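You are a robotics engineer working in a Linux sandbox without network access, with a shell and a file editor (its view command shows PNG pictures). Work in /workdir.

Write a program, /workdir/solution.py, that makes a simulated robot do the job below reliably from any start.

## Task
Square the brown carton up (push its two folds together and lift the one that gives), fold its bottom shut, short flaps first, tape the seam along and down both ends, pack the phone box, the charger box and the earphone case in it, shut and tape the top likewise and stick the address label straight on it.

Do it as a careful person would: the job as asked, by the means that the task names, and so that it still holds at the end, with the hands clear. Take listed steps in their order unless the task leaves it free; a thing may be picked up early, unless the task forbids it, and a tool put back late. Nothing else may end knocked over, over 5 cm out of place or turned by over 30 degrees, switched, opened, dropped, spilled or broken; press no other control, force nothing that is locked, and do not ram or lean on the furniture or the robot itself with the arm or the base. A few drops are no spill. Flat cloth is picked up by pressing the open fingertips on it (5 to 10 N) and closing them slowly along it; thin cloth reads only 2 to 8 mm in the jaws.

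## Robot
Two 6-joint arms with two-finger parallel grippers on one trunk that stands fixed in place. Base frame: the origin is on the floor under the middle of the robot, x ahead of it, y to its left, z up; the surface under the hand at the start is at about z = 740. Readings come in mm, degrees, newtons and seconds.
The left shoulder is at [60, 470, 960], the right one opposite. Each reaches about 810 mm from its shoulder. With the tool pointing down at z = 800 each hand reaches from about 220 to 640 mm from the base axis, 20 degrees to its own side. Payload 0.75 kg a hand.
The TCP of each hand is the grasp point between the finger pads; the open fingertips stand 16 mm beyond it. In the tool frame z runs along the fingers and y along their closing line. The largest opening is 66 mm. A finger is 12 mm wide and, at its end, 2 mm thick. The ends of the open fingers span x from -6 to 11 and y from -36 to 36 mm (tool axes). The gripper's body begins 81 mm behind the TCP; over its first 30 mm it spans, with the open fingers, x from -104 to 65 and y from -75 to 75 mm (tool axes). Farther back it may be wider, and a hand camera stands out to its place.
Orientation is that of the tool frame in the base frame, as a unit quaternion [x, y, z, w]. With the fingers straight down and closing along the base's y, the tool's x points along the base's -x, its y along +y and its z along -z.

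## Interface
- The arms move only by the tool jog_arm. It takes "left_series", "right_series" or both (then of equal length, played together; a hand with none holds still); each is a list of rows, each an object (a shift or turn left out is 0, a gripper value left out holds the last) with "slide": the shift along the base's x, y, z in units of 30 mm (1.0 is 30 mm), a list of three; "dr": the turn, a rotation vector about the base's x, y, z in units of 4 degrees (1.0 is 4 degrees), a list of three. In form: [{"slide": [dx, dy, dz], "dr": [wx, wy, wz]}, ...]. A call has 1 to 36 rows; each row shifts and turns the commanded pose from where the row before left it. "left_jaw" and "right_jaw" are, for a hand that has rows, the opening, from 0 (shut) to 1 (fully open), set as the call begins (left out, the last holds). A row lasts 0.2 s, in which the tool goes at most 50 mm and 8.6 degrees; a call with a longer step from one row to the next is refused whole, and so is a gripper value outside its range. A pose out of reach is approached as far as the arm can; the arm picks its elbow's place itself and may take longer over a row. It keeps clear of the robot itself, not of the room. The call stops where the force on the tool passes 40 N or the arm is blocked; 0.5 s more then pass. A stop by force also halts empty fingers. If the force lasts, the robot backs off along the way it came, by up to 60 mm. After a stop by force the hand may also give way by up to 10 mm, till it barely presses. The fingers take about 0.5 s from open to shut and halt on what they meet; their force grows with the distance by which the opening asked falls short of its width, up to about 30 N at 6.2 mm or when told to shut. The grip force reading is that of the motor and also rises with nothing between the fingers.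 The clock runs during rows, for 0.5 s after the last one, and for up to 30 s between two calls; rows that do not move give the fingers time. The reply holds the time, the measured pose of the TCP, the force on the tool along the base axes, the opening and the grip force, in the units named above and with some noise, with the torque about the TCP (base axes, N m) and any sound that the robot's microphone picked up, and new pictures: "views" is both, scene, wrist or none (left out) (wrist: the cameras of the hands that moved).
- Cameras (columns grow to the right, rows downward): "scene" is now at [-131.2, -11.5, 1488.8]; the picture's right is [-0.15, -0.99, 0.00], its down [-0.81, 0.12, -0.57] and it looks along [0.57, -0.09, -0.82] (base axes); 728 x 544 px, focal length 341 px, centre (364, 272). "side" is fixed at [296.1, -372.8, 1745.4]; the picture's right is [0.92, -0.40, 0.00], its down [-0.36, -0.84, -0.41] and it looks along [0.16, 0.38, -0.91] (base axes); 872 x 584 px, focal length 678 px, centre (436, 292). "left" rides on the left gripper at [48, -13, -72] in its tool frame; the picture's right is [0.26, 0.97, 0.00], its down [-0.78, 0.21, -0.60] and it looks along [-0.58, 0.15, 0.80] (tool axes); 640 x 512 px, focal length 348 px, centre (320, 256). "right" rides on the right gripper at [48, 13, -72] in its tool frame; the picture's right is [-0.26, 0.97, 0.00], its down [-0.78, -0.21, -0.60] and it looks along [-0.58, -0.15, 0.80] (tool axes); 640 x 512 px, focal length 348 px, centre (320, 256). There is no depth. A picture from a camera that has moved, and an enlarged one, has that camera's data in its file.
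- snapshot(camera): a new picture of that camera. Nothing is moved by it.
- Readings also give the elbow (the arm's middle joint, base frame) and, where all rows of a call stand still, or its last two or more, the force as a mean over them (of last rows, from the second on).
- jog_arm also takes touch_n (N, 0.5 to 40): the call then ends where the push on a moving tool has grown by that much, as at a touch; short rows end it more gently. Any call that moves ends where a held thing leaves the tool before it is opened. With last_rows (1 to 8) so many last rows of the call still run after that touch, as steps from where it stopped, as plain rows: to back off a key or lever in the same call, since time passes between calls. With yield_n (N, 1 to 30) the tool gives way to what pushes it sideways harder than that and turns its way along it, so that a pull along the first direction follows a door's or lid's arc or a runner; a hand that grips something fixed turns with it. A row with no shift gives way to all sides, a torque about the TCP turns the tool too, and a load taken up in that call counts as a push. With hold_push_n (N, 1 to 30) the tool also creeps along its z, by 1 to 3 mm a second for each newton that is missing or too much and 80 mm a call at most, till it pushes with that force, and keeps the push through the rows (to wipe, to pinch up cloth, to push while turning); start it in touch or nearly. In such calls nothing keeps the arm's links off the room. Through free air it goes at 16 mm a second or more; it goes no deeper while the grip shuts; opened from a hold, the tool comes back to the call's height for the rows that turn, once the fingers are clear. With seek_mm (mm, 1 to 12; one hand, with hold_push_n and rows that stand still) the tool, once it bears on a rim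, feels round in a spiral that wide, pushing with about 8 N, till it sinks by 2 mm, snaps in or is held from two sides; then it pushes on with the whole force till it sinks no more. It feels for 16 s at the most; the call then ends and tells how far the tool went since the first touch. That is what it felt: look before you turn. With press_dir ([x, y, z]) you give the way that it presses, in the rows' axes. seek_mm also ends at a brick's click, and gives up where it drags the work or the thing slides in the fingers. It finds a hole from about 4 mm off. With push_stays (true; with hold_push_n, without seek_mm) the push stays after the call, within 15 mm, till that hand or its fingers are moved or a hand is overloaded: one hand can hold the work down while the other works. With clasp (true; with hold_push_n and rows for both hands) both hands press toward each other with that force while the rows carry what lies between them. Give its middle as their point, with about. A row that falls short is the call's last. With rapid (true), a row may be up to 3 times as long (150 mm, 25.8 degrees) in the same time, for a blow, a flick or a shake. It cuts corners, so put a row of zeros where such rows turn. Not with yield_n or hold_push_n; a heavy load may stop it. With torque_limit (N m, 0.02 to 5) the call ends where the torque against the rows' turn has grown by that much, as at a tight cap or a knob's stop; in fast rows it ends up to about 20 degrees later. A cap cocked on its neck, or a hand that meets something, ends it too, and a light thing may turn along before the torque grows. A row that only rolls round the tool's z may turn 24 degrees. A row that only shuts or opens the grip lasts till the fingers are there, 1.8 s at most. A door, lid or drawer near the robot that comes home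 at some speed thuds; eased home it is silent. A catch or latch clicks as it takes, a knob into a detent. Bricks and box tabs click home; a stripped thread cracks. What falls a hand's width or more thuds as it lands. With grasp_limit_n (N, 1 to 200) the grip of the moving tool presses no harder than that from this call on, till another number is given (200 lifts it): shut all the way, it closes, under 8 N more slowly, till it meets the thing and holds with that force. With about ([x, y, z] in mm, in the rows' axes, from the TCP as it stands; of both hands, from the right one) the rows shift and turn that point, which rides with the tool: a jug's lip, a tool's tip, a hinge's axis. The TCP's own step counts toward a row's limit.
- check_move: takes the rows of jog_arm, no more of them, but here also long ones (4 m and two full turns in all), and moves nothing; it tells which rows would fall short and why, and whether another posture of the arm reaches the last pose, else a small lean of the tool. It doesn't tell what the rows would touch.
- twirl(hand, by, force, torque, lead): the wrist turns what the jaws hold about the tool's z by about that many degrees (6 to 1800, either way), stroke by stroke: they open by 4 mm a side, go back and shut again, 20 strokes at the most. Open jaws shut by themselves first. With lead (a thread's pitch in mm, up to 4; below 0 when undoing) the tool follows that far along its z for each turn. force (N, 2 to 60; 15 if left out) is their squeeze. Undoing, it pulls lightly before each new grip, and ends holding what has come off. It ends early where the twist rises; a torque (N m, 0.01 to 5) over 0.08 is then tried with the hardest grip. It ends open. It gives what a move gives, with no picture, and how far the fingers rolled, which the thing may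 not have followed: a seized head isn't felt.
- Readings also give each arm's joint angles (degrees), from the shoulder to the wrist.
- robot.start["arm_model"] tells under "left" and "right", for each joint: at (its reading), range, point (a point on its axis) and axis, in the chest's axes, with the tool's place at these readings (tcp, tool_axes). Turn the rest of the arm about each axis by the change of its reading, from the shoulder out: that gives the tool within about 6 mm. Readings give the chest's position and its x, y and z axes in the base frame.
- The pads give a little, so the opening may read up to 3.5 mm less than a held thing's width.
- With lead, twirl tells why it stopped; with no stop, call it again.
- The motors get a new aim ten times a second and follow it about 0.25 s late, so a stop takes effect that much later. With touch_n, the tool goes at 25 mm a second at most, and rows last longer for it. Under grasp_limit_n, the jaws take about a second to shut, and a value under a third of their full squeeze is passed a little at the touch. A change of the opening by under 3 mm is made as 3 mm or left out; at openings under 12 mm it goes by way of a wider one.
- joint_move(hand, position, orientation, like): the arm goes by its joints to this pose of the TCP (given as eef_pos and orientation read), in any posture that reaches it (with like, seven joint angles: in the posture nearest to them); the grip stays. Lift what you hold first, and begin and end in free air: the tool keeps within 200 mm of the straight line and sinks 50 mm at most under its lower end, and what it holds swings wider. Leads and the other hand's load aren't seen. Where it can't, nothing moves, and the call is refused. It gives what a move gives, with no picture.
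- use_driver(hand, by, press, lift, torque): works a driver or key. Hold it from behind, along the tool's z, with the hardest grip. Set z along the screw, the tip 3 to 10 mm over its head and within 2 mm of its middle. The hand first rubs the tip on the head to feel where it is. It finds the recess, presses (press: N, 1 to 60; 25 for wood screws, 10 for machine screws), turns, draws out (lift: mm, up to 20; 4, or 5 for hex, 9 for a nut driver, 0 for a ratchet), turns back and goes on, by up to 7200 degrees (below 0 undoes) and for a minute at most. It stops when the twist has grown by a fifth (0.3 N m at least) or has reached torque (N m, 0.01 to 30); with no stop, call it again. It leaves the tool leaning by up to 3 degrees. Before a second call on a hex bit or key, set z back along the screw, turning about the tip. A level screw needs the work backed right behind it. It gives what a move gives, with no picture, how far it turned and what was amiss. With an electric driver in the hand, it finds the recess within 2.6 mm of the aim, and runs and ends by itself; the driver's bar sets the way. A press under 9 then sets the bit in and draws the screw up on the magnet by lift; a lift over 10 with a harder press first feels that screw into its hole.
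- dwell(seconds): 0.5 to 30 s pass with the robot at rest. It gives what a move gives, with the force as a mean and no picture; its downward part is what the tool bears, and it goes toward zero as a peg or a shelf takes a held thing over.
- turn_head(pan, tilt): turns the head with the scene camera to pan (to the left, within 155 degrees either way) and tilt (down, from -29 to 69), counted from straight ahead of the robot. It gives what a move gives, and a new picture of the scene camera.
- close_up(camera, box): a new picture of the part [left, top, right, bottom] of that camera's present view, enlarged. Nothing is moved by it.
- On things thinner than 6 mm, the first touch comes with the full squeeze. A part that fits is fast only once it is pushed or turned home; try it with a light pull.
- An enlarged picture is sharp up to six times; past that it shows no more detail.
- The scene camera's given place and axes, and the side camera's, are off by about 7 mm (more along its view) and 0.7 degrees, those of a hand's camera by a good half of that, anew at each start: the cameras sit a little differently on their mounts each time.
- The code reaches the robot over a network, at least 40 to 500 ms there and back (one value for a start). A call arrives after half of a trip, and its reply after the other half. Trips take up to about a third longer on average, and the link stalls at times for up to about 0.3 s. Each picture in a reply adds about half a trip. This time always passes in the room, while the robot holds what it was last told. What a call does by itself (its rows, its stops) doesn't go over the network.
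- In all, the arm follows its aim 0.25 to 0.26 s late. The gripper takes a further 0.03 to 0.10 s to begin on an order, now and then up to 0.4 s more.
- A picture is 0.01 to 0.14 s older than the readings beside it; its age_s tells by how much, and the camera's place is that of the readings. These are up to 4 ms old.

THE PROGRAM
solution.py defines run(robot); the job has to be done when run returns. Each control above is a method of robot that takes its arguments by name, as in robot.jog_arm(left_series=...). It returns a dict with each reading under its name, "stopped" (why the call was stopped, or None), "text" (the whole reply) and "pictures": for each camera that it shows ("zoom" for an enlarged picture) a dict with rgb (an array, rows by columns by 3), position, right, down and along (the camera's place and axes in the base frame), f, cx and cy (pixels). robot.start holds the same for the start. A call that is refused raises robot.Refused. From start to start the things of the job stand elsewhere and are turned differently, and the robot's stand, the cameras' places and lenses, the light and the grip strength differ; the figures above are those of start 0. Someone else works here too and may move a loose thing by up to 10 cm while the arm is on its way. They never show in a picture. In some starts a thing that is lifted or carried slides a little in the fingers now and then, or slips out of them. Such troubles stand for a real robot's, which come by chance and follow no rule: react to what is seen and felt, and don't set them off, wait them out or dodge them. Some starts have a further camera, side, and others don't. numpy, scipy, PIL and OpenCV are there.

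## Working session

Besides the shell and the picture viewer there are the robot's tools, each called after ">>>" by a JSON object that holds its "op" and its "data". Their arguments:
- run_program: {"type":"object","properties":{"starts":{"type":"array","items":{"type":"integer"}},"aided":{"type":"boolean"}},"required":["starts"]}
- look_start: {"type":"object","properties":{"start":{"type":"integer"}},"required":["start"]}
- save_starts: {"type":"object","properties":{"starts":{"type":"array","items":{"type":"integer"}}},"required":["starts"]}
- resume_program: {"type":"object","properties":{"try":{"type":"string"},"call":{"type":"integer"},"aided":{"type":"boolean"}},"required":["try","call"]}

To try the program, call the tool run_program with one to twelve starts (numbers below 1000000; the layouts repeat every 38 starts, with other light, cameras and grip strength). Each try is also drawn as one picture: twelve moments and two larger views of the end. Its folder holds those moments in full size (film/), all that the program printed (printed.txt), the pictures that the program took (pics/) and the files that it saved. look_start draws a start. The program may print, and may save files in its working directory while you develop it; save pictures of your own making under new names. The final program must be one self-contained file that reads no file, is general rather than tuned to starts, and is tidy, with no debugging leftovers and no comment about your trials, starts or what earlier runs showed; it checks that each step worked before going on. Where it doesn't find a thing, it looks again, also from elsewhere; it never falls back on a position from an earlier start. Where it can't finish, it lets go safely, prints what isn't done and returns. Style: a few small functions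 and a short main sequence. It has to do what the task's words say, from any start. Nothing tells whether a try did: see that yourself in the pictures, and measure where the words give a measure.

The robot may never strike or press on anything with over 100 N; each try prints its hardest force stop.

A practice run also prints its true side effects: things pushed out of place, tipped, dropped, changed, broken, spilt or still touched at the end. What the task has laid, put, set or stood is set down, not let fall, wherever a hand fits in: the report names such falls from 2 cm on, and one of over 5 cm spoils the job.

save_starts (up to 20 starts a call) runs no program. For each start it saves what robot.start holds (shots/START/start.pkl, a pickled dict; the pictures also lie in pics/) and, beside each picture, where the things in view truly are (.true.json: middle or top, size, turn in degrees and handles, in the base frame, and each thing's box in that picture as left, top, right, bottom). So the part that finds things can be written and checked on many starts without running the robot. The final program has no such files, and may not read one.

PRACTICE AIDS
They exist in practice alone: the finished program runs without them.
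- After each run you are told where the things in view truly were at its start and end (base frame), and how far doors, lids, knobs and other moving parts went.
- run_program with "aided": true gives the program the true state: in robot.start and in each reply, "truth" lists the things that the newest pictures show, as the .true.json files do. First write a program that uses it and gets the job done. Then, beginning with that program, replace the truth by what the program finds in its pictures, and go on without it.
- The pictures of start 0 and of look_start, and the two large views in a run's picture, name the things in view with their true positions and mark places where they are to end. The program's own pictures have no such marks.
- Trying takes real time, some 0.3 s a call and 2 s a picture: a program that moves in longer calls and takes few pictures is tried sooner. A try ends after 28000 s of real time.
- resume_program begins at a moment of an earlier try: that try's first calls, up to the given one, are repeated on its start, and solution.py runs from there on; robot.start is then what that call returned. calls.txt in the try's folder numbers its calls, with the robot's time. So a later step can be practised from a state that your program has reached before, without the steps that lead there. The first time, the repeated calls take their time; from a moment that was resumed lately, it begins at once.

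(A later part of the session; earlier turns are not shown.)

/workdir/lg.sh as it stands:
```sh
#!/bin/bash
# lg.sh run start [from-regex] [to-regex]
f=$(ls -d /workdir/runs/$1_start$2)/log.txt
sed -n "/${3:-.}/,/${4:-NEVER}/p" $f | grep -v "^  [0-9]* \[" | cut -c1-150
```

>>> {"op": "run_program", "data": {"starts": [34,0,6,9,10,11,13,14], "aided": true}}

```text
start 34: the program ran to its end; ended at 1718 s after 712 calls; force stops 0; side effects: none; picture: runs/135_start34/film.png
truly, at the start (base frame, mm): brown carton middle [430.0, -195.0, 742.0], turned -90.0 degrees; phone box middle [320.0, 30.0, 757.0], turned -88.0 degrees; brown carton inside top [388.0, -195.0, 818.0], turned -90.0 degrees; charger box middle [433.0, 0.0, 757.0], turned -85.0 degrees; earphone case middle [607.0, -78.0, 752.0], turned 124.0 degrees; address label middle [585.0, 30.0, 815.0], turned -90.0 degrees; brown carton left bottom flap middle [348.0, -160.0, 748.0], turned to 0.0 degrees (shut 90.0, open 0.0); brown carton front bottom flap middle [344.0, -195.0, 742.0], turned to 0.0 degrees (shut 90.0, open 0.0); brown carton left wall middle [430.0, -160.0, 748.0], turned to 2.0 degrees (shut 90.0, open 0.0); brown carton back bottom flap middle [344.0, -345.0, 751.0], turned to 0.0 degrees (shut 90.0, open 0.0); brown carton back wall middle [430.0, -345.0, 751.0], turned to 178.0 degrees (shut 90.0, open 0.0); brown carton left top flap middle [512.0, -160.0, 748.0], turned to 0.0 degrees (shut 90.0, open 0.0); brown carton front top flap middle [516.0, -195.0, 742.0], turned to 0.0 degrees (shut 90.0, open 0.0); brown carton back top flap middle [516.0, -345.0, 751.0], turned to 0.0 degrees (shut 90.0, open 0.0); yellow test lead middle [325.0, 287.0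, 743.0]; white test lead middle [430.0, 289.0, 742.0]
truly, at the end (base frame, mm): brown carton middle [312.0, -156.0, 790.0], turned 137.0 degrees; phone box middle [406.0, -85.0, 764.0], turned 136.0 degrees; brown carton inside top [364.0, -101.0, 748.0], turned 137.0 degrees; charger box middle [347.0, -139.0, 763.0], turned -135.0 degrees; earphone case middle [385.0, -75.0, 793.0], turned 140.0 degrees; address label middle [338.0, -110.0, 840.0], turned -131.0 degrees; yellow banana plug middle [303.0, 434.0, 746.0], turned 0.0 degrees; yellow banana plug middle [347.0, 434.0, 746.0], turned 0.0 degrees; white usb plug middle [408.0, 432.0, 744.0], turned 0.0 degrees; blue tape gun middle [469.0, -587.0, 769.0], turned 7.0 degrees; white usb plug middle [452.0, 431.0, 744.0], turned 0.0 degrees; yellow test lead middle [325.0, 287.0, 743.0]; bench meter middle [600.0, 550.0, 790.0], turned -90.0 degrees; white test lead middle [430.0, 289.0, 742.0]
truly, parts that move: brown carton left bottom flap turns from 90 (shut) to 0 (open) degrees: 0 at the start, -1.4 to 150.7 on the way, 89.7 at the end; brown carton front bottom flap turns from 90 (shut) to 0 (open) degrees: 0 at the start, -2 to 90.4 on the way, 90 at the end; brown carton left wall turns from 90 (shut) to 0 (open) degrees: 2 at the start, 2 to 135 on the way, 87.5 at the end; brown carton back bottom flap turns from 90 (shut) to 0 (open) degrees: 0 at the start, -19.9 to 90.5 on the way, 90 at the end; brown carton back wall turns from 90 (shut) to 0 (open) degrees: 178 at the start, 45 to 178 on the way, 92.5 at the end; brown carton left top flap turns from 90 (shut) to 0 (open) degrees: 0 at the start, -2 to 133 on the way, 90 at the end; brown carton front top flap turns from 90 (shut)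 to 0 (open) degrees: 0 at the start, -62.8 to 90.4 on the way, 90.3 at the end; brown carton back top flap turns from 90 (shut) to 0 (open) degrees: 0 at the start, -61.1 to 90.5 on the way, 90.3 at the end
STOP 398 stopped in row 4 (left hand): the held thing left the tool; the commanded pose is now the measured one
711 box [371 -99] 137 3 [84 89 96 90] 40 e [1 -1] 0 th 88 [-12 -1 6 0]
label [-5 8 2]

start 0: the program ran to its end; ended at 1444 s after 625 calls; force stops 0; side effects: none; picture: runs/135_start0/film.png
truly, at the start (base frame, mm): phone box middle [328.0, 123.0, 757.0], turned -90.0 degrees; brown carton inside top [450.0, -99.0, 818.0], turned -128.0 degrees; charger box middle [413.0, 190.0, 757.0], turned -1.0 degrees; earphone case middle [442.0, 81.0, 752.0], turned -47.0 degrees; address label middle [587.0, 176.0, 815.0], turned -54.0 degrees; brown carton back bottom flap middle [323.0, -190.0, 751.0], turned to 0.0 degrees (shut 90.0, open 0.0); brown carton back wall middle [391.0, -243.0, 751.0], turned to 178.0 degrees (shut 90.0, open 0.0); brown carton front bottom flap middle [415.0, -72.0, 742.0], turned to 0.0 degrees (shut 90.0, open 0.0); brown carton left bottom flap middle [440.0, -47.0, 748.0], turned to 0.0 degrees (shut 90.0, open 0.0); brown carton left wall middle [505.0, -98.0, 748.0], turned to 2.0 degrees (shut 90.0, open 0.0); brown carton back top flap middle [459.0, -296.0, 751.0], turned to 0.0 degrees (shut 90.0, open 0.0); brown carton front top flap middle [551.0, -178.0, 742.0], turned to 0.0 degrees (shut 90.0, open 0.0); brown carton left top flap middle [570.0, -148.0, 748.0], turned to 0.0 degrees (shut 90.0, open 0.0); yellow test lead middle [325.0, 386.0, 743.0]; label feeder middle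 [608.0, 192.0, 777.0], turned -54.0 degrees; white test lead middle [430.0, 389.0, 742.0]
truly, at the end (base frame, mm): brown carton middle [314.0, -148.0, 790.0], turned 138.0 degrees; phone box middle [415.0, -83.0, 764.0], turned -46.0 degrees; charger box middle [349.0, -128.0, 763.0], turned 45.0 degrees; earphone case middle [388.0, -70.0, 792.0], turned 137.0 degrees; address label middle [340.0, -103.0, 840.0], turned -133.0 degrees; yellow banana plug middle [303.0, 533.0, 746.0], turned 0.0 degrees; yellow banana plug middle [347.0, 533.0, 746.0], turned 0.0 degrees; white usb plug middle [408.0, 531.0, 744.0], turned 0.0 degrees; yellow test lead middle [325.0, 386.0, 743.0]; white usb plug middle [452.0, 531.0, 744.0], turned 0.0 degrees; white test lead middle [430.0, 389.0, 742.0]; blue tape gun middle [537.0, -451.0, 769.0], turned 18.0 degrees
truly, parts that move: brown carton back bottom flap turns from 90 (shut) to 0 (open) degrees: 0 at the start, -29.9 to 90.5 on the way, 90 at the end; brown carton back wall turns from 90 (shut) to 0 (open) degrees: 178 at the start, 45.5 to 178 on the way, 92.5 at the end; brown carton front bottom flap turns from 90 (shut) to 0 (open) degrees: 0 at the start, -2.9 to 90.4 on the way, 90 at the end; brown carton left bottom flap turns from 90 (shut) to 0 (open) degrees: 0 at the start, 0 to 150.4 on the way, 89.7 at the end; brown carton left wall turns from 90 (shut) to 0 (open) degrees: 2 at the start, 2 to 134.5 on the way, 87.5 at the end; brown carton back top flap turns from 90 (shut) to 0 (open) degrees: 0 at the start, -60.6 to 90.5 on the way, 90.3 at the end; brown carton front top flap turns from 90 (shut) to 0 (open) degrees: 0 at the start, -60.9 to 90.4 on the way, 90.3 at the end; brown carton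 left top flap turns from 90 (shut) to 0 (open) degrees: 0 at the start, -0.6 to 132 on the way, 90 at the end
624 box [367 -99] 136 2 [84 88 83 87] 30 e [-6 0] -2 th 88 [-11 -2 -7 -3]
label [-4 7 -1]

start 6: the program ran to its end; ended at 878 s after 344 calls; force stops 0; side effects: none; picture: runs/135_start6/film.png
truly, at the start (base frame, mm): phone box middle [396.0, 95.0, 757.0], turned 29.0 degrees; brown carton inside top [288.0, -143.0, 818.0], turned -74.0 degrees; charger box middle [507.0, -89.0, 757.0], turned 143.0 degrees; earphone case middle [361.0, 210.0, 752.0], turned -65.0 degrees; address label middle [585.0, 89.0, 815.0], turned -86.0 degrees; brown carton back wall middle [369.0, -276.0, 751.0], turned to 178.0 degrees (shut 90.0, open 0.0); label feeder middle [611.0, 91.0, 777.0], turned -86.0 degrees; brown carton back bottom flap middle [286.0, -299.0, 751.0], turned to 0.0 degrees (shut 90.0, open 0.0); brown carton back top flap middle [452.0, -252.0, 751.0], turned to 0.0 degrees (shut 90.0, open 0.0); brown carton left top flap middle [399.0, -75.0, 748.0], turned to 0.0 degrees (shut 90.0, open 0.0); brown carton left wall middle [319.0, -97.0, 748.0], turned to 2.0 degrees (shut 90.0, open 0.0); brown carton front bottom flap middle [246.0, -155.0, 742.0], turned to 0.0 degrees (shut 90.0, open 0.0); brown carton front top flap middle [412.0, -108.0, 742.0], turned to 0.0 degrees (shut 90.0, open 0.0); brown carton left bottom flap middle [240.0, -120.0, 748.0], turned to 0.0 degrees (shut 90.0, open 0.0); white test lead middle [380.0, 389.0, 742.0]; yellow test lead middle [275.0, 387.0, 743.0]
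truly, at the end (base frame, mm): brown carton middle [297.0, -67.0, 790.0], turned 63.0 degrees; phone box middle [439.0, 141.0, 757.0], turned 90.0 degrees; brown carton inside top [365.0, -102.0, 748.0], turned 63.0 degrees; charger box middle [559.0, -125.0, 757.0], turned -180.0 degrees; earphone case middle [361.0, 210.0, 752.0], turned -65.0 degrees; address label middle [585.0, 89.0, 815.0], turned -86.0 degrees; yellow banana plug middle [297.0, 534.0, 746.0], turned 0.0 degrees; yellow banana plug middle [253.0, 534.0, 746.0], turned 0.0 degrees; white usb plug middle [358.0, 532.0, 744.0], turned 0.0 degrees; blue tape gun middle [418.0, -463.0, 769.0], turned 15.0 degrees; white usb plug middle [402.0, 531.0, 744.0], turned 0.0 degrees; yellow test lead middle [275.0, 387.0, 743.0]; white test lead middle [380.0, 389.0, 742.0]; brown carton left top flap middle [315.0, -199.0, 872.0], turned to 0.0 degrees (shut 90.0, open 0.0); bench meter middle [550.0, 650.0, 790.0], turned -90.0 degrees; brown carton left wall middle [315.0, -199.0, 790.0], turned to 87.4 degrees (shut 90.0, open 0.0)
truly, parts that move: brown carton back wall turns from 90 (shut) to 0 (open) degrees: 178 at the start, 45 to 178 on the way, 92.6 at the end; brown carton back bottom flap turns from 90 (shut) to 0 (open) degrees: 0 at the start, -20.6 to 90.5 on the way, 90.4 at the end; brown carton back top flap turns from 90 (shut) to 0 (open) degrees: 0 at the start, -1.5 to 4.4 on the way, 0.7 at the end; brown carton left top flap turns from 90 (shut) to 0 (open) degrees: 0 at the start, 0 to 0 on the way, 0 at the end; brown carton left wall turns from 90 (shut) to 0 (open) degrees: 2 at the start, 2 to 135 on the way, 87.4 at the end; brown carton front bottom flap turns from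 90 (shut) to 0 (open) degrees: 0 at the start, -7.6 to 90.4 on the way, 90.3 at the end; brown carton front top flap turns from 90 (shut) to 0 (open) degrees: 0 at the start, -2.8 to 2.3 on the way, 0.6 at the end; brown carton left bottom flap turns from 90 (shut) to 0 (open) degrees: 0 at the start, 0 to 151.1 on the way, 91.7 at the end
RETRY 330 the right hand cannot reach [287. -91. 953.] solve:207 < route:336 < swing:351 < spread_long_flaps:1709 < pack_good:1492
RETRY 334 the right hand cannot reach [287. -91. 953.] solve:207 < route:336 < swing:351 < spread_long_flaps:1709 < pack_good:1492
RETRY 338 the right hand cannot reach [287. -91. 953.] solve:207 < route:336 < swing:351 < spread_long_flaps:1709 < pack_good:1492
RETRY 342 the right hand cannot reach [287. -91. 953.] solve:207 < route:336 < swing:351 < spread_long_flaps:1709 < pack_good:1492
FAIL 344 pack the phone box
  342 at l [282 520 1064] lag [-1 0 -1] [-4 -3 -4] 66 r [277 -521 1058] lag [3 1 2] [-6 1 -4] 66
FAIL 344 pack the phone box

start 9: the program ran to its end; ended at 1522 s after 593 calls; force stops 0; side effects: none; picture: runs/135_start9/film.png
truly, at the start (base frame, mm): brown carton middle [458.0, -107.0, 742.0], turned -61.0 degrees; phone box middle [322.0, 185.0, 757.0], turned -105.0 degrees; brown carton inside top [421.0, -127.0, 818.0], turned -61.0 degrees; charger box middle [441.0, 238.0, 757.0], turned 64.0 degrees; earphone case middle [444.0, 109.0, 752.0], turned 170.0 degrees; address label middle [625.0, 103.0, 815.0], turned -91.0 degrees; brown carton left bottom flap middle [369.0, -117.0, 748.0], turned to 0.0 degrees (shut 90.0, open 0.0); brown carton front bottom flap middle [383.0, -149.0, 742.0], turned to 0.0 degrees (shut 90.0, open 0.0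); brown carton left wall middle [441.0, -76.0, 748.0], turned to 2.0 degrees (shut 90.0, open 0.0); brown carton left top flap middle [513.0, -36.0, 748.0], turned to 0.0 degrees (shut 90.0, open 0.0); brown carton front top flap middle [533.0, -65.0, 742.0], turned to 0.0 degrees (shut 90.0, open 0.0); brown carton back bottom flap middle [456.0, -280.0, 751.0], turned to 0.0 degrees (shut 90.0, open 0.0); brown carton back wall middle [531.0, -238.0, 751.0], turned to 178.0 degrees (shut 90.0, open 0.0); yellow test lead middle [325.0, 386.0, 743.0]; white test lead middle [430.0, 389.0, 742.0]; brown carton back top flap middle [607.0, -195.0, 751.0], turned to 0.0 degrees (shut 90.0, open 0.0)
truly, at the end (base frame, mm): brown carton middle [319.0, -162.0, 790.0], turned 138.0 degrees; phone box middle [417.0, -92.0, 764.0], turned -43.0 degrees; brown carton inside top [370.0, -105.0, 748.0], turned 138.0 degrees; charger box middle [359.0, -146.0, 763.0], turned 46.0 degrees; earphone case middle [389.0, -84.0, 793.0], turned -132.0 degrees; address label middle [347.0, -120.0, 840.0], turned -132.0 degrees; yellow banana plug middle [303.0, 533.0, 746.0], turned 0.0 degrees; yellow banana plug middle [347.0, 533.0, 746.0], turned 0.0 degrees; white usb plug middle [408.0, 531.0, 744.0], turned 0.0 degrees; yellow test lead middle [325.0, 386.0, 743.0]; white usb plug middle [452.0, 531.0, 744.0], turned 0.0 degrees; white test lead middle [430.0, 389.0, 742.0]; blue tape gun middle [545.0, -495.0, 769.0], turned 2.0 degrees
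truly, parts that move: brown carton left bottom flap turns from 90 (shut) to 0 (open) degrees: 0 at the start, 0 to 151.5 on the way, 89.7 at the end; brown carton front bottom flap turns from 90 (shut) to 0 (open) degrees: 0 at the start, -7.3 to 90.4 on the way, 90 at the end; brown carton left wall turns from 90 (shut) to 0 (open) degrees: 2 at the start, 2 to 134.5 on the way, 87.5 at the end; brown carton left top flap turns from 90 (shut) to 0 (open) degrees: 0 at the start, -0.8 to 132.9 on the way, 90 at the end; brown carton front top flap turns from 90 (shut) to 0 (open) degrees: 0 at the start, -61 to 90.4 on the way, 90.3 at the end; brown carton back bottom flap turns from 90 (shut) to 0 (open) degrees: 0 at the start, -20.2 to 90.5 on the way, 90 at the end; brown carton back wall turns from 90 (shut) to 0 (open) degrees: 178 at the start, 45.5 to 178 on the way, 92.5 at the end; brown carton back top flap turns from 90 (shut) to 0 (open) degrees: 0 at the start, -58.3 to 90.5 on the way, 90.3 at the end
592 box [371 -106] 138 3 [84 90 93 85] 39 e [0 0] 0 th 88 [-11 -1 3 -5]
label [-2 4 0]

start 10: the program ran to its end; ended at 1491 s after 605 calls; force stops 0; side effects: none; picture: runs/135_start10/film.png
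truly, at the start (base frame, mm): brown carton middle [398.0, -93.0, 742.0], turned -99.0 degrees; phone box middle [310.0, 160.0, 757.0], turned -102.0 degrees; brown carton inside top [356.0, -86.0, 818.0], turned -99.0 degrees; charger box middle [456.0, 138.0, 757.0], turned -4.0 degrees; earphone case middle [571.0, 236.0, 752.0], turned 51.0 degrees; address label middle [583.0, 108.0, 815.0], turned -89.0 degrees; brown carton left bottom flap middle [322.0, -45.0, 748.0], turned to 0.0 degrees (shut 90.0, open 0.0); brown carton front bottom flap middle [313.0, -79.0, 742.0], turned to 0.0 degrees (shut 90.0, open 0.0); brown carton left wall middle [404.0, -58.0, 748.0], turned to 2.0 degrees (shut 90.0, open 0.0); brown carton back bottom flap middle [290.0, -227.0, 751.0], turned to 0.0 degrees (shut 90.0, open 0.0); brown carton left top flap middle [485.0, -71.0, 748.0], turned to 0.0 degrees (shut 90.0, open 0.0); brown carton back wall middle [375.0, -241.0, 751.0], turned to 178.0 degrees (shut 90.0, open 0.0); brown carton front top flap middle [483.0, -106.0, 742.0], turned to 0.0 degrees (shut 90.0, open 0.0); brown carton back top flap middle [460.0, -254.0, 751.0], turned to 0.0 degrees (shut 90.0, open 0.0); yellow test lead middle [325.0, 386.0, 743.0]; label feeder middle [609.0, 109.0, 777.0], turned -89.0 degrees
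truly, at the end (base frame, mm): brown carton middle [315.0, -164.0, 790.0], turned 137.0 degrees; phone box middle [416.0, -99.0, 764.0], turned -48.0 degrees; brown carton inside top [368.0, -109.0, 748.0], turned 137.0 degrees; charger box middle [353.0, -146.0, 763.0], turned 44.0 degrees; earphone case middle [392.0, -85.0, 793.0], turned 47.0 degrees; address label middle [343.0, -124.0, 840.0], turned -133.0 degrees; yellow banana plug middle [303.0, 533.0, 746.0], turned 0.0 degrees; yellow banana plug middle [347.0, 533.0, 746.0], turned 0.0 degrees; white usb plug middle [408.0, 531.0, 744.0], turned 0.0 degrees; yellow test lead middle [325.0, 386.0, 743.0]; white usb plug middle [452.0, 531.0, 744.0], turned 0.0 degrees; white test lead middle [430.0, 389.0, 742.0]; blue tape gun middle [548.0, -482.0, 769.0], turned 15.0 degrees
truly, parts that move: brown carton left bottom flap turns from 90 (shut) to 0 (open) degrees: 0 at the start, 0 to 151.2 on the way, 89.7 at the end; brown carton front bottom flap turns from 90 (shut) to 0 (open) degrees: 0 at the start, -6 to 90.4 on the way, 90 at the end; brown carton left wall turns from 90 (shut) to 0 (open) degrees: 2 at the start, 2 to 135 on the way, 87.5 at the end; brown carton back bottom flap turns from 90 (shut) to 0 (open) degrees: 0 at the start, -22 to 90.5 on the way, 90 at the end; brown carton left top flap turns from 90 (shut) to 0 (open) degrees: 0 at the start, 0 to 132.9 on the way, 90 at the end; brown carton back wall turns from 90 (shut) to 0 (open) degrees: 178 at the start, 45 to 178 on the way, 92.5 at the end; brown carton front top flap turns from 90 (shut) to 0 (open) degrees: 0 at the start, -59.1 to 90.4 on the way, 90.3 at the end; brown carton back top flap turns from 90 (shut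) to 0 (open) degrees: 0 at the start, -60.7 to 90.4 on the way, 90.3 at the end
604 box [367 -104] 137 2 [84 88 98 90] 38 e [3 1] 0 th 88 [-11 -2 8 0]
label [-3 2 0]

start 11: the program ran to its end; ended at 1339 s after 602 calls; force stops 0; side effects: none; picture: runs/135_start11/film.png
truly, at the start (base frame, mm): brown carton middle [480.0, -85.0, 742.0], turned -117.0 degrees; phone box middle [334.0, 153.0, 757.0], turned -175.0 degrees; brown carton inside top [442.0, -66.0, 818.0], turned -117.0 degrees; charger box middle [506.0, 230.0, 757.0], turned 85.0 degrees; earphone case middle [329.0, 42.0, 752.0], turned 42.0 degrees; address label middle [561.0, 123.0, 815.0], turned -90.0 degrees; brown carton left bottom flap middle [422.0, -17.0, 748.0], turned to 0.0 degrees (shut 90.0, open 0.0); brown carton back bottom flap middle [335.0, -180.0, 751.0], turned to 0.0 degrees (shut 90.0, open 0.0); brown carton front bottom flap middle [403.0, -46.0, 742.0], turned to 0.0 degrees (shut 90.0, open 0.0); brown carton back wall middle [413.0, -219.0, 751.0], turned to 178.0 degrees (shut 90.0, open 0.0); label feeder middle [587.0, 123.0, 777.0], turned -90.0 degrees; brown carton left wall middle [496.0, -54.0, 748.0], turned to 2.0 degrees (shut 90.0, open 0.0); yellow test lead middle [325.0, 386.0, 743.0]; brown carton back top flap middle [490.0, -258.0, 751.0], turned to 0.0 degrees (shut 90.0, open 0.0); white test lead middle [430.0, 389.0, 742.0]; brown carton front top flap middle [557.0, -124.0, 742.0], turned to 0.0 degrees (shut 90.0, open 0.0)
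truly, at the end (base frame, mm): brown carton middle [325.0, -138.0, 790.0], turned 137.0 degrees; phone box middle [421.0, -69.0, 764.0], turned 137.0 degrees; brown carton inside top [378.0, -82.0, 748.0], turned 137.0 degrees; charger box middle [359.0, -120.0, 763.0], turned 45.0 degrees; earphone case middle [504.0, 51.0, 752.0], turned 39.0 degrees; address label middle [562.0, 123.0, 815.0], turned -90.0 degrees; yellow banana plug middle [303.0, 533.0, 746.0], turned 0.0 degrees; yellow banana plug middle [347.0, 533.0, 746.0], turned 0.0 degrees; white usb plug middle [408.0, 531.0, 744.0], turned 0.0 degrees; yellow test lead middle [325.0, 386.0, 743.0]; blue tape gun middle [460.0, -509.0, 769.0], turned 12.0 degrees; white usb plug middle [452.0, 531.0, 744.0], turned 0.0 degrees; white test lead middle [430.0, 389.0, 742.0]; brown carton front top flap middle [312.0, -153.0, 870.0], turned to -32.0 degrees (shut 90.0, open 0.0)
truly, parts that move: brown carton left bottom flap turns from 90 (shut) to 0 (open) degrees: 0 at the start, 0 to 151.1 on the way, 90 at the end; brown carton back bottom flap turns from 90 (shut) to 0 (open) degrees: 0 at the start, -30.9 to 90.5 on the way, 90.3 at the end; brown carton front bottom flap turns from 90 (shut) to 0 (open) degrees: 0 at the start, -3.8 to 90.4 on the way, 90.2 at the end; brown carton back wall turns from 90 (shut) to 0 (open) degrees: 178 at the start, 45 to 178 on the way, 92.6 at the end; brown carton left wall turns from 90 (shut) to 0 (open) degrees: 2 at the start, 2 to 135 on the way, 87.4 at the end; brown carton back top flap turns from 90 (shut) to 0 (open) degrees: 0 at the start, -59.1 to 1.6 on the way, -27.6 at the end; brown carton front top flap turns from 90 (shut) to 0 (open)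 degrees: 0 at the start, -65.4 to 2.5 on the way, -32 at the end; brown carton left top flap turns from 90 (shut) to 0 (open) degrees: 0 at the start, -0.3 to 0 on the way, -0.3 at the end
RETRY 439 the earphone case cannot be picked up pack_good:1501
RETRY 499 the earphone case cannot be picked up pack_good:1501
RETRY 565 the earphone case cannot be picked up pack_good:1501
RETRY 599 the earphone case cannot be picked up pack_good:1501
FAIL 602 pack the earphone case
  599 at l [279 519 1068] lag [1 1 -8] [6 1 5] 66 r [281 -519 1049] lag [-1 -1 11] [0 1 1] 66
FAIL 602 pack the earphone case

start 13: the program ran to its end; ended at 1400 s after 502 calls; force stops 0; side effects: none; picture: runs/135_start13/film.png
truly, at the start (base frame, mm): brown carton middle [396.0, -171.0, 742.0], turned -106.0 degrees; phone box middle [314.0, 112.0, 757.0], turned 102.0 degrees; brown carton inside top [356.0, -160.0, 818.0], turned -106.0 degrees; charger box middle [349.0, 233.0, 757.0], turned 100.0 degrees; earphone case middle [421.0, 101.0, 752.0], turned -113.0 degrees; address label middle [561.0, 189.0, 815.0], turned -114.0 degrees; brown carton left wall middle [406.0, -137.0, 748.0], turned to 2.0 degrees (shut 90.0, open 0.0); brown carton front bottom flap middle [313.0, -148.0, 742.0], turned to 0.0 degrees (shut 90.0, open 0.0); brown carton left bottom flap middle [326.0, -115.0, 748.0], turned to 0.0 degrees (shut 90.0, open 0.0); brown carton back wall middle [356.0, -315.0, 751.0], turned to 178.0 degrees (shut 90.0, open 0.0); label feeder middle [584.0, 178.0, 777.0], turned -114.0 degrees; brown carton back bottom flap middle [273.0, -292.0, 751.0], turned to 0.0 degrees (shut 90.0, open 0.0); brown carton left top flap middle [485.0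, -159.0, 748.0], turned to 0.0 degrees (shut 90.0, open 0.0); brown carton front top flap middle [480.0, -194.0, 742.0], turned to 0.0 degrees (shut 90.0, open 0.0); yellow test lead middle [325.0, 387.0, 743.0]; brown carton back top flap middle [439.0, -339.0, 751.0], turned to 0.0 degrees (shut 90.0, open 0.0)
truly, at the end (base frame, mm): brown carton middle [331.0, -140.0, 790.0], turned 136.0 degrees; phone box middle [574.0, -190.0, 757.0], turned 90.0 degrees; brown carton inside top [384.0, -85.0, 748.0], turned 136.0 degrees; charger box middle [349.0, 233.0, 757.0], turned 100.0 degrees; earphone case middle [433.0, 102.0, 752.0], turned -107.0 degrees; address label middle [561.0, 189.0, 815.0], turned -114.0 degrees; yellow banana plug middle [303.0, 534.0, 746.0], turned 0.0 degrees; yellow banana plug middle [347.0, 534.0, 746.0], turned 0.0 degrees; white usb plug middle [408.0, 532.0, 744.0], turned 0.0 degrees; yellow test lead middle [325.0, 387.0, 743.0]; white usb plug middle [452.0, 531.0, 744.0], turned 0.0 degrees; white test lead middle [430.0, 389.0, 742.0]; blue tape gun middle [524.0, -500.0, 769.0], turned 18.0 degrees; brown carton front top flap middle [318.0, -155.0, 871.0], turned to -31.5 degrees (shut 90.0, open 0.0); brown carton left top flap middle [464.0, -160.0, 872.0], turned to -1.1 degrees (shut 90.0, open 0.0)
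truly, parts that move: brown carton left wall turns from 90 (shut) to 0 (open) degrees: 2 at the start, 2 to 135 on the way, 87.5 at the end; brown carton front bottom flap turns from 90 (shut) to 0 (open) degrees: 0 at the start, -4.3 to 90.4 on the way, 90.2 at the end; brown carton left bottom flap turns from 90 (shut) to 0 (open) degrees: 0 at the start, 0 to 151 on the way, 90.1 at the end; brown carton back wall turns from 90 (shut) to 0 (open) degrees: 178 at the start, 45 to 178 on the way, 92.5 at the end; brown carton back bottom flap turns from 90 (shut) to 0 (open) degrees: 0 at the start, -35.6 to 90.5 on the way, 90.3 at the end; brown carton left top flap turns from 90 (shut) to 0 (open) degrees: 0 at the start, -1.2 to 0 on the way, -1.1 at the end; brown carton front top flap turns from 90 (shut) to 0 (open) degrees: 0 at the start, -65.2 to 2 on the way, -31.5 at the end; brown carton back top flap turns from 90 (shut) to 0 (open) degrees: 0 at the start, -58.7 to 2 on the way, -29.3 at the end
RETRY 397 the phone box cannot be picked up pack_good:1501
RETRY 431 the phone box cannot be picked up pack_good:1501
RETRY 465 the phone box cannot be picked up pack_good:1501
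RETRY 499 the phone box cannot be picked up pack_good:1501
FAIL 502 pack the phone box
  499 at l [281 522 1055] lag [0 -1 1] [0 0 -1] 66 r [276 -519 1055] lag [4 -1 5] [6 -1 4] 66
FAIL 502 pack the phone box

start 14: the program ran to its end; ended at 1744 s after 731 calls; force stops 0; side effects: none; picture: runs/135_start14/film.png
truly, at the start (base frame, mm): brown carton middle [373.0, -137.0, 742.0], turned -83.0 degrees; phone box middle [355.0, 123.0, 757.0], turned 60.0 degrees; brown carton inside top [331.0, -142.0, 818.0], turned -83.0 degrees; charger box middle [478.0, 106.0, 757.0], turned 65.0 degrees; earphone case middle [563.0, -36.0, 752.0], turned 102.0 degrees; address label middle [610.0, 115.0, 815.0], turned -83.0 degrees; brown carton left bottom flap middle [286.0, -112.0, 748.0], turned to 0.0 degrees (shut 90.0, open 0.0); brown carton front bottom flap middle [287.0, -148.0, 742.0], turned to 0.0 degrees (shut 90.0, open 0.0); brown carton left wall middle [368.0, -102.0, 748.0], turned to 2.0 degrees (shut 90.0, open 0.0); brown carton left top flap middle [450.0, -91.0, 748.0], turned to 0.0 degrees (shut 90.0, open 0.0); yellow test lead middle [375.0, 336.0, 743.0]; brown carton back bottom flap middle [306.0, -296.0, 751.0], turned to 0.0 degrees (shut 90.0, open 0.0); brown carton back wall middle [392.0, -285.0, 751.0], turned to 178.0 degrees (shut 90.0, open 0.0); brown carton front top flap middle [458.0, -125.0, 742.0], turned to 0.0 degrees (shut 90.0, open 0.0); white test lead middle [480.0, 339.0, 742.0]; label feeder middle [635.0, 118.0, 777.0], turned -83.0 degrees
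truly, at the end (base frame, mm): brown carton middle [327.0, -159.0, 790.0], turned 138.0 degrees; phone box middle [425.0, -84.0, 764.0], turned 138.0 degrees; charger box middle [369.0, -141.0, 763.0], turned 47.0 degrees; earphone case middle [398.0, -90.0, 793.0], turned 46.0 degrees; address label middle [349.0, -119.0, 840.0], turned -133.0 degrees; yellow banana plug middle [353.0, 483.0, 746.0], turned 0.0 degrees; yellow banana plug middle [397.0, 483.0, 746.0], turned 0.0 degrees; white usb plug middle [458.0, 481.0, 744.0], turned 0.0 degrees; yellow test lead middle [375.0, 336.0, 743.0]; white usb plug middle [502.0, 481.0, 744.0], turned 0.0 degrees; white test lead middle [480.0, 339.0, 742.0]; blue tape gun middle [575.0, -504.0, 769.0], turned 0.0 degrees
truly, parts that move: brown carton left bottom flap turns from 90 (shut) to 0 (open) degrees: 0 at the start, -0.7 to 151 on the way, 89.7 at the end; brown carton front bottom flap turns from 90 (shut) to 0 (open) degrees: 0 at the start, -1.2 to 90.4 on the way, 90 at the end; brown carton left wall turns from 90 (shut) to 0 (open) degrees: 2 at the start, 2 to 135 on the way, 87.4 at the end; brown carton left top flap turns from 90 (shut) to 0 (open) degrees: 0 at the start, -1.4 to 132.9 on the way, 89.9 at the end; brown carton back bottom flap turns from 90 (shut) to 0 (open) degrees: 0 at the start, -22.4 to 90.5 on the way, 90 at the end; brown carton back wall turns from 90 (shut) to 0 (open) degrees: 178 at the start, 45 to 178 on the way, 92.6 at the end; brown carton front top flap turns from 90 (shut) to 0 (open) degrees: 0 at the start, -60.3 to 90.4 on the way, 90.2 at the end; brown carton back top flap turns from 90 (shut) to 0 (open) degrees: 0 at the start, -60.7 to 90.5 on the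 way, 90.3 at the end
STOP 389 stopped in row 4 (left hand): the held thing left the tool; the commanded pose is now the measured one
730 box [373 -106] 138 3 [85 90 106 89] 39 e [0 0] 0 th 87 [-11 0 16 -1]
label [-8 0 -1]
```

```bash
cd /workdir; for s in 34 0 6 9 10 11 13 14; do echo "$s: $(grep -E '^[0-9]+ gun' runs/135_start$s/log.txt | tr '\n' ';')"; done; echo; ./lg.sh 135 11 'pack the earph' | head -50 | cut -c1-170; echo; grep -E 'find|confirm|gauge' runs/135_start11/log.txt | head -20;  echo; ./lg.sh 135 13 'pack the phone' | head -40 | cut -c1-170; grep -E 'find|confirm|gauge' runs/135_start13/log.txt | head -12
```

```text
34: 276 gun [0 -1 0 5 -4 7] 38 e [0 0 3];602 gun [1 0 0 8 -2 7] 41 e [-1 0 1];
0: 248 gun [0 0 1 7 1 4] 35 e [6 8 -3];520 gun [0 -1 1 4 -4 6] 32 e [2 1 1];
6: 268 gun [0 -1 2 8 -6 6] 30 e [3 5 -2];
9: 220 gun [4 -4 0 0 2 -2] 43 e [1 0 1];485 gun [2 -1 -1 0 6 -1] 37 e [0 -2 0];
10: 230 gun [0 -2 0 4 -1 1] 37 e [3 0 0];496 gun [0 -3 1 3 -1 0] 39 e [2 3 -1];
11: 229 gun [-1 0 0 9 -5 8] 34 e [3 4 1];
13: 229 gun [1 -2 0 5 -3 1] 41 e [2 1 0];
14: 293 gun [2 -1 0 0 2 4] 32 e [1 4 1];607 gun [1 2 0 5 4 7] 30 e [0 1 -2];

== 362 pack the earphone case 876s
363 find earphone case [-7 1 82] 46 1
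365 confirm earp l True [2 -13 85] 31
370 confirm earp l True [9 -5 87] 21
381 box [376 -84] 137 2 [0 -33 0 -29] 42 e [-3 -1] 0 th 87 [-1 -1 0 -1]
382 find earphone case [-7 0 86] 45 1
384 confirm earp l True [1 -12 85] 29
389 confirm earp l False [1 -12 85] 17
392 box [376 -84] 137 2 [0 -33 0 -29] 42 e [-3 -1] 0 th 87 [-1 -1 0 -1]
393 find earphone case [-7 0 86] 46 1
395 confirm earp l True [2 -13 86] 30
398 confirm earp l True [8 -5 -89] 20
409 box [376 -84] 137 2 [0 -33 0 -29] 42 e [-3 -1] 0 th 87 [-1 -1 0 -2]
410 find earphone case [-7 0 88] 46 1
412 confirm earp l True [2 -13 86] 26
415 confirm earp l False [2 -13 86] 18
418 box [376 -84] 137 2 [0 -33 0 -29] 42 e [-3 -1] 0 th 87 [-1 -1 0 -1]
419 find earphone case [-7 0 87] 46 1
421 confirm earp l True [1 -13 87] 30
425 confirm earp l False [1 -13 87] 18
428 box [376 -84] 137 2 [0 -33 0 -29] 42 e [-3 -1] 0 th 87 [-1 -1 0 -1]
429 find earphone case [-8 0 88] 43 1
431 confirm earp l True [1 -13 84] 30
436 confirm earp l False [1 -13 84] 18
439 box [376 -84] 137 2 [0 -33 0 -29] 42 e [-3 -1] 0 th 87 [-1 -1 0 -1]
Trouble: the earphone case cannot be picked up
RETRY 439 the earphone case cannot be picked up pack_good:1501
  439 at l [281 516 1063] lag [-1 4 -3] [6 1 3] 66 r [270 -524 1060] lag [10 4 0] [0 0 0] 30
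443 box [376 -84] 137 2 [0 -33 0 -29] 41 e [-3 -1] 0 th 87 [-1 -1 0 -2]
444 find earphone case [-7 0 88] 46 1
446 confirm earp l True [2 -12 86] 31
449 confirm earp l False [2 -12 86] 17
452 box [376 -84] 137 2 [0 -33 0 -29] 42 e [-3 -1] 0 th 87 [-1 -1 0 -2]
453 find earphone case [-7 0 87] 48 1
455 confirm earp l True [1 -12 86] 27
460 confirm earp l False [1 -12 86] 19
463 box [376 -84] 137 2 [0 -33 0 -29] 42 e [-3 -1] 0 th 87 [-1 -1 0 -1]
464 find earphone case [-7 0 88] 47 1
466 confirm earp l True [1 -12 86] 31
471 confirm earp l False [1 -12 86] 16
474 box [376 -84] 137 2 [0 -33 0 -29] 42 e [-3 -1] 0 th 87 [-1 -1 0 -1]
475 find earphone case [-7 0 88] 44 1
477 confirm earp l True [1 -12 85] 30
479 confirm earp l False [1 -12 85] 17
482 box [376 -84] 137 2 [0 -33 0 -29] 42 e [-3 -1] 0 th 87 [-1 -1 0 -2]
483 find earphone case [-7 0 87] 45 1
485 confirm earp l True [1 -13 85] 29
488 confirm earp l False [1 -13 85] 15
491 box [376 -84] 137 2 [0 -33 0 -29] 42 e [-3 -1] 0 th 87 [-1 -1 0 -1]
492 find earphone case [-7 0 87] 47 1

== 49 find the things 89s
gauge [4 -3 0]
56 find tape gun [-8 1 -1] 53 1
59 confirm earp l True [-1 -1 1] 49
64 confirm earp l True [-2 -1 1] 48
214 confirm tape r True [-8 -2 0] 40
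315 confirm phon l True [1 -1 -1] 50
318 confirm phon l True [1 0 -1] 44
340 confirm char l True [2 -2 0] 54
343 confirm char l True [2 -2 0] 52
363 find earphone case [-7 1 82] 46 1
365 confirm earp l True [2 -13 85] 31
370 confirm earp l True [9 -5 87] 21
382 find earphone case [-7 0 86] 45 1
384 confirm earp l True [1 -12 85] 29
389 confirm earp l False [1 -12 85] 17
393 find earphone case [-7 0 86] 46 1
395 confirm earp l True [2 -13 86] 30
398 confirm earp l True [8 -5 -89] 20
410 find earphone case [-7 0 88] 46 1

== 295 pack the phone box 768s
  305 drawn [1 0 -1 1] th 87 [379 -88] 136 r [-1 3 -4] 25
  313 drawn [1 0 -1 1] th 87 [379 -88] 136 l [0 3 1] 18 r [-1 3 -5] 25
  314 bent [1 -65 -1 -59] th 88 [381 -87] 137 l [1 5 -2] 10 r [2 -1 1] 14
319 box [381 -86] 136 2 [1 -29 -1 -30] 44 e [-2 -1] 0 th 88 [0 2 0 -1]
320 find phone box [99 -137 73] 36 1
322 confirm phon r True [86 -131 82] 24
327 confirm phon r False [86 -131 82] 20
330 box [381 -86] 136 2 [1 -29 -1 -31] 45 e [-2 -1] 0 th 88 [0 2 0 -2]
331 find phone box [98 -137 73] 44 1
333 confirm phon r True [82 -130 82] 25
338 confirm phon r False [82 -130 82] 17
341 box [381 -86] 136 2 [1 -29 -1 -31] 45 e [-2 -1] 0 th 88 [0 2 0 -1]
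342 find phone box [99 -137 73] 35 1
344 confirm phon r True [110 -134 83] 27
349 confirm phon r False [110 -134 83] 11
352 box [381 -86] 136 2 [1 -29 -1 -31] 45 e [-2 -1] 0 th 88 [0 2 0 -2]
353 find phone box [124 -138 74] 41 1
355 confirm phon r True [138 -136 83] 25
360 confirm phon r False [138 -136 83] 22
363 box [381 -86] 136 2 [1 -29 -1 -31] 44 e [-2 0] 0 th 88 [0 2 0 -2]
368 find phone box [297 -124 -87] 40 1
370 confirm earp l True [1 -1 -1] 44
375 confirm earp l True [0 -1 -1] 44
397 find phone box [295 -119 -85] 35 1
Trouble: the phone box cannot be picked up
RETRY 397 the phone box cannot be picked up pack_good:1501
  397 at l [278 520 1065] lag [2 0 -5] [3 0 1] 66 r [275 -518 1059] lag [5 -2 1] [6 -1 4] 66
401 box [381 -87] 136 2 [1 -29 -1 -31] 45 e [-2 -1] 0 th 88 [0 2 0 -1]
406 find phone box [298 -121 -86] 36 1
411 find phone box [296 -120 -85] 35 1
416 find phone box [296 -120 -85] 37 1
421 find phone box [297 -120 -85] 39 1
426 find phone box [295 -119 -85] 36 1
431 find phone box [298 -120 -85] 38 1
Trouble: the phone box cannot be picked up
RETRY 431 the phone box cannot be picked up pack_good:1501
  431 at l [280 520 1058] lag [0 0 2] [0 0 0] 66 r [276 -517 1059] lag [4 -3 1] [6 -2 2] 66
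435 box [381 -86] 136 2 [1 -29 -1 -31] 45 e [-2 -1] 0 th 88 [0 2 0 -1]
440 find phone box [297 -120 -85] 35 1
== 49 find the things 94s
gauge [1 -3 0]
54 find earphone case [-1 -1 4] 40 1
56 find tape gun [-6 -1 -1] 55 1
59 confirm phon r True [0 0 0] 55
64 confirm phon r True [-1 0 -1] 48
80 find phone box [-4 -3 0] 51 1
213 confirm tape r True [-6 -2 0] 45
320 find phone box [99 -137 73] 36 1
322 confirm phon r True [86 -131 82] 24
327 confirm phon r False [86 -131 82] 20
331 find phone box [98 -137 73] 44 1
```

```bash
cd /workdir && ./lg.sh 135 6 'turn it over' | head -14 | cut -c1-200; ./lg.sh 135 34 'pack the phone' 'shut and tape its top' | cut -c1-170;  ./lg.sh 135 14 'pack the phone' 'shut and tape its top' | cut -c1-170
```

```text
== 318 turn it over 815s
  323 near l [349 28 854] lag [1 -1 0] [2 -1 2] 44 r [390 -232 854] lag [1 1 0] [4 1 -6] 44
  324 clasp [431 -55 864] 130 90 l [-3 -3 1] [-9 16 3] 44 r [-4 5 0] [-3 -10 2] 44
  326 low [297 -67 805] 62 89 l [-3 -2 -2] [-2 9 5] 44 r [3 0 2] [-1 -8 4] 44
  327 down [298 -67 790] 63 90 l [-4 -2 -6] [-7 14 10] 45 r [1 -1 -2] [-7 -10 8] 45
  328 free [297 -67 790] 63 90 l [1 -3 2] [0 -1 -6] 44 r [4 2 3] [-1 1 -6] 44
330 box [371 -102] 63 3 [0 -1 -1 0] 33 e [1 -1] 0 th 87 [0 -2 -1 -1]
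== 330 pack the phone box 855s
Trouble: the right hand cannot reach [287. -91. 953.]
RETRY 330 the right hand cannot reach [287. -91. 953.] solve:207 < route:336 < swing:351 < spread_long_flaps:1709 < pack_good:1492
  330 at l [279 523 1062] lag [1 -3 -2] [1 0 -3] 44 r [275 -524 1062] lag [5 4 -2] [2 0 -5] 44
334 box [371 -102] 63 3 [1 -1 -1 2] 33 e [1 -1] 0 th 87 [1 -2 -1 1]
Trouble: the right hand cannot reach [287. -91. 953.]
RETRY 334 the right hand cannot reach [287. -91. 953.] solve:207 < route:336 < swing:351 < spread_long_flaps:1709 < pack_good:1492
== 360 pack the phone box 923s
  368 drawn [0 0 0 1] th 87 [368 -84] 138 r [1 1 -2] 10
  377 drawn [0 0 0 -1] th 87 [370 -85] 137 l [0 -1 -1] 16 r [0 1 -1] 6
  378 bent [0 -63 0 -61] th 87 [370 -84] 136 l [2 -1 -3] 10 r [-1 2 -1] 11
383 box [371 -82] 136 2 [-1 -32 -1 -33] 47 e [1 0] 0 th 87 [-1 -1 -1 -3]
386 confirm phon l True [2 -1 1] 50
391 confirm phon l True [4 -1 1] 44
STOP 398 stopped in row 4 (left hand): the held thing left the tool; the commanded pose is now the measured one
401 box [371 -82] 136 2 [-1 -32 -1 -33] 47 e [1 0] 0 th 87 [-1 -1 -1 -3]
  402 inside phone box scene 19
  403 inside phone box scene 18
  406 inside phone box right 13
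  406 inside phone box right 13
  409 inside phone box left 11
  409 inside phone box left 11
412 confirm phon l True [2 -1 1] 51
417 confirm phon l True [3 -1 1] 45
426 box [371 -83] 136 2 [-1 -32 -1 -33] 45 e [1 0] 0 th 87 [-1 -1 -1 -4]
  430 0 phone [-11 12 876] tilt 5 box [1 -1] [0 -31 0 -29] lag [0 0 1] 57
  431 in phone [-21 31 772] tilt 15 box [1 1] [0 -31 0 -31] lag [-1 3 -3] 57
  433 out phone [-21 30 764] tilt 0 box [1 2] [0 -31 0 -31] lag [5 7 -8] 66
435 box [372 -80] 135 2 [-1 -32 -1 -34] 46 e [1 0] 0 th 87 [-1 -1 -1 -3]
  436 inside phone box scene 98
== 436 pack the charger box 1084s
439 confirm char l True [0 -3 1] 56
444 confirm char l True [0 -2 1] 39
454 box [372 -80] 135 2 [-1 -32 -1 -33] 46 e [1 0] 0 th 87 [-1 -1 -1 -3]
  459 0 charg [-15 -8 878] tilt 4 box [0 -1] [0 -31 0 -31] lag [0 0 1] 49
  460 in charg [-20 -38 781] tilt 16 box [0 -1] [0 -31 0 -31] lag [1 4 -11] 48
  462 out charg [-17 -40 763] tilt 4 box [1 -2] [0 -31 0 -31] lag [-1 5 3] 58
464 box [371 -82] 136 2 [-1 -32 -1 -34] 46 e [1 -1] 0 th 87 [-1 -1 -1 -3]
  465 inside charger box scene 193
== 465 pack the earphone case 1139s
472 confirm earp l True [3 -4 -2] 35
475 confirm earp l True [5 -6 -4] 32
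485 box [371 -82] 136 2 [-1 -32 -1 -33] 45 e [1 -1] 0 th 87 [-1 -1 -1 -3]
  490 0 earph [-9 11 873] tilt 14 box [1 0] [0 -31 0 -31] lag [0 -1 0] 60
  491 in earph [-1 31 804] tilt 23 box [1 0] [0 -31 0 -31] lag [2 -1 -5] 60
  493 out earph [1 32 793] tilt 0 box [0 0] [0 -31 0 -31] lag [0 3 0] 66
495 box [371 -81] 136 2 [-1 -32 -1 -33] 45 e [0 1] 1 th 87 [-1 -1 -1 -2]
  496 inside earphone case scene 212
== 496 shut and tape its top 1202s
== 355 pack the phone box 938s
  362 drawn [0 1 0 1] th 87 [366 -85] 137 r [0 0 0] 9
  370 drawn [0 1 0 1] th 87 [367 -84] 138 l [1 0 -1] 13 r [1 0 0] 4
  371 bent [0 -60 0 -61] th 87 [365 -82] 138 l [0 1 -2] 11 r [-2 2 -1] 6
376 box [367 -82] 137 2 [-1 -30 0 -33] 46 e [-1 -1] 0 th 87 [-1 -1 0 -3]
379 confirm phon l True [2 0 0] 52
383 confirm phon l True [2 0 0] 47
STOP 389 stopped in row 4 (left hand): the held thing left the tool; the commanded pose is now the measured one
392 box [367 -81] 137 2 [0 -30 0 -33] 48 e [-1 -1] 0 th 87 [0 -1 0 -2]
  393 inside phone box scene 12
  394 inside phone box scene 11
  397 inside phone box right 1
  397 inside phone box right 1
  400 inside phone box left 1
  400 inside phone box left 1
403 confirm phon l True [2 0 -1] 52
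407 confirm phon l True [2 0 -1] 46
414 box [367 -81] 137 2 [0 -30 -1 -33] 49 e [-1 -1] 0 th 87 [0 -1 -1 -2]
  419 0 phone [-15 8 889] tilt 4 box [0 1] [0 -30 0 -30] lag [1 1 -10] 57
  420 in phone [-23 32 773] tilt 15 box [0 1] [0 -30 0 -30] lag [-2 0 -2] 57
  422 out phone [-25 31 764] tilt 0 box [2 3] [0 -30 0 -30] lag [5 -2 -21] 66
424 box [368 -79] 136 3 [0 -30 -1 -33] 44 e [0 -1] -1 th 87 [0 -1 -1 -2]
  425 inside phone box scene 81
== 425 pack the charger box 1087s
426 find charger box [1 -1 0] 36 1
428 confirm char l True [2 0 0] 59
433 confirm char l True [2 1 0] 54
443 box [367 -79] 136 3 [0 -30 -1 -33] 44 e [0 -1] -1 th 87 [0 0 -1 -2]
  447 0 charg [-21 -11 880] tilt 4 box [1 1] [0 -30 0 -30] lag [0 -1 0] 51
  448 in charg [-26 -35 784] tilt 7 box [-1 1] [0 -30 0 -30] lag [4 -2 -12] 50
  450 out charg [-25 -35 763] tilt 4 box [0 -3] [0 -30 0 -30] lag [-2 -1 3] 58
452 box [365 -81] 137 3 [0 -30 -1 -32] 44 e [-1 -1] -1 th 87 [0 -1 -1 -2]
  453 inside charger box scene 228
== 453 pack the earphone case 1135s
458 find earphone case [-1 -1 -5] 34 1
460 confirm earp r True [-1 -1 -3] 47
465 confirm earp r True [-2 -1 -2] 51
474 box [364 -81] 137 3 [1 -30 -1 -32] 44 e [-1 0] -1 th 87 [0 0 -1 -2]
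  477 0 earph [-18 8 870] tilt 4 box [0 1] [0 -30 0 -30] lag [0 -1 0] 45
  478 in earph [-8 26 796] tilt 13 box [0 1] [0 -30 0 -30] lag [1 2 -1] 45
  480 out earph [-9 22 793] tilt 0 box [0 1] [0 -30 0 -30] lag [2 5 -6] 54
482 box [364 -81] 138 3 [1 -30 -1 -32] 43 e [-1 0] 0 th 87 [1 0 -1 -1]
  483 inside earphone case scene 230
== 483 shut and tape its top 1198s
```

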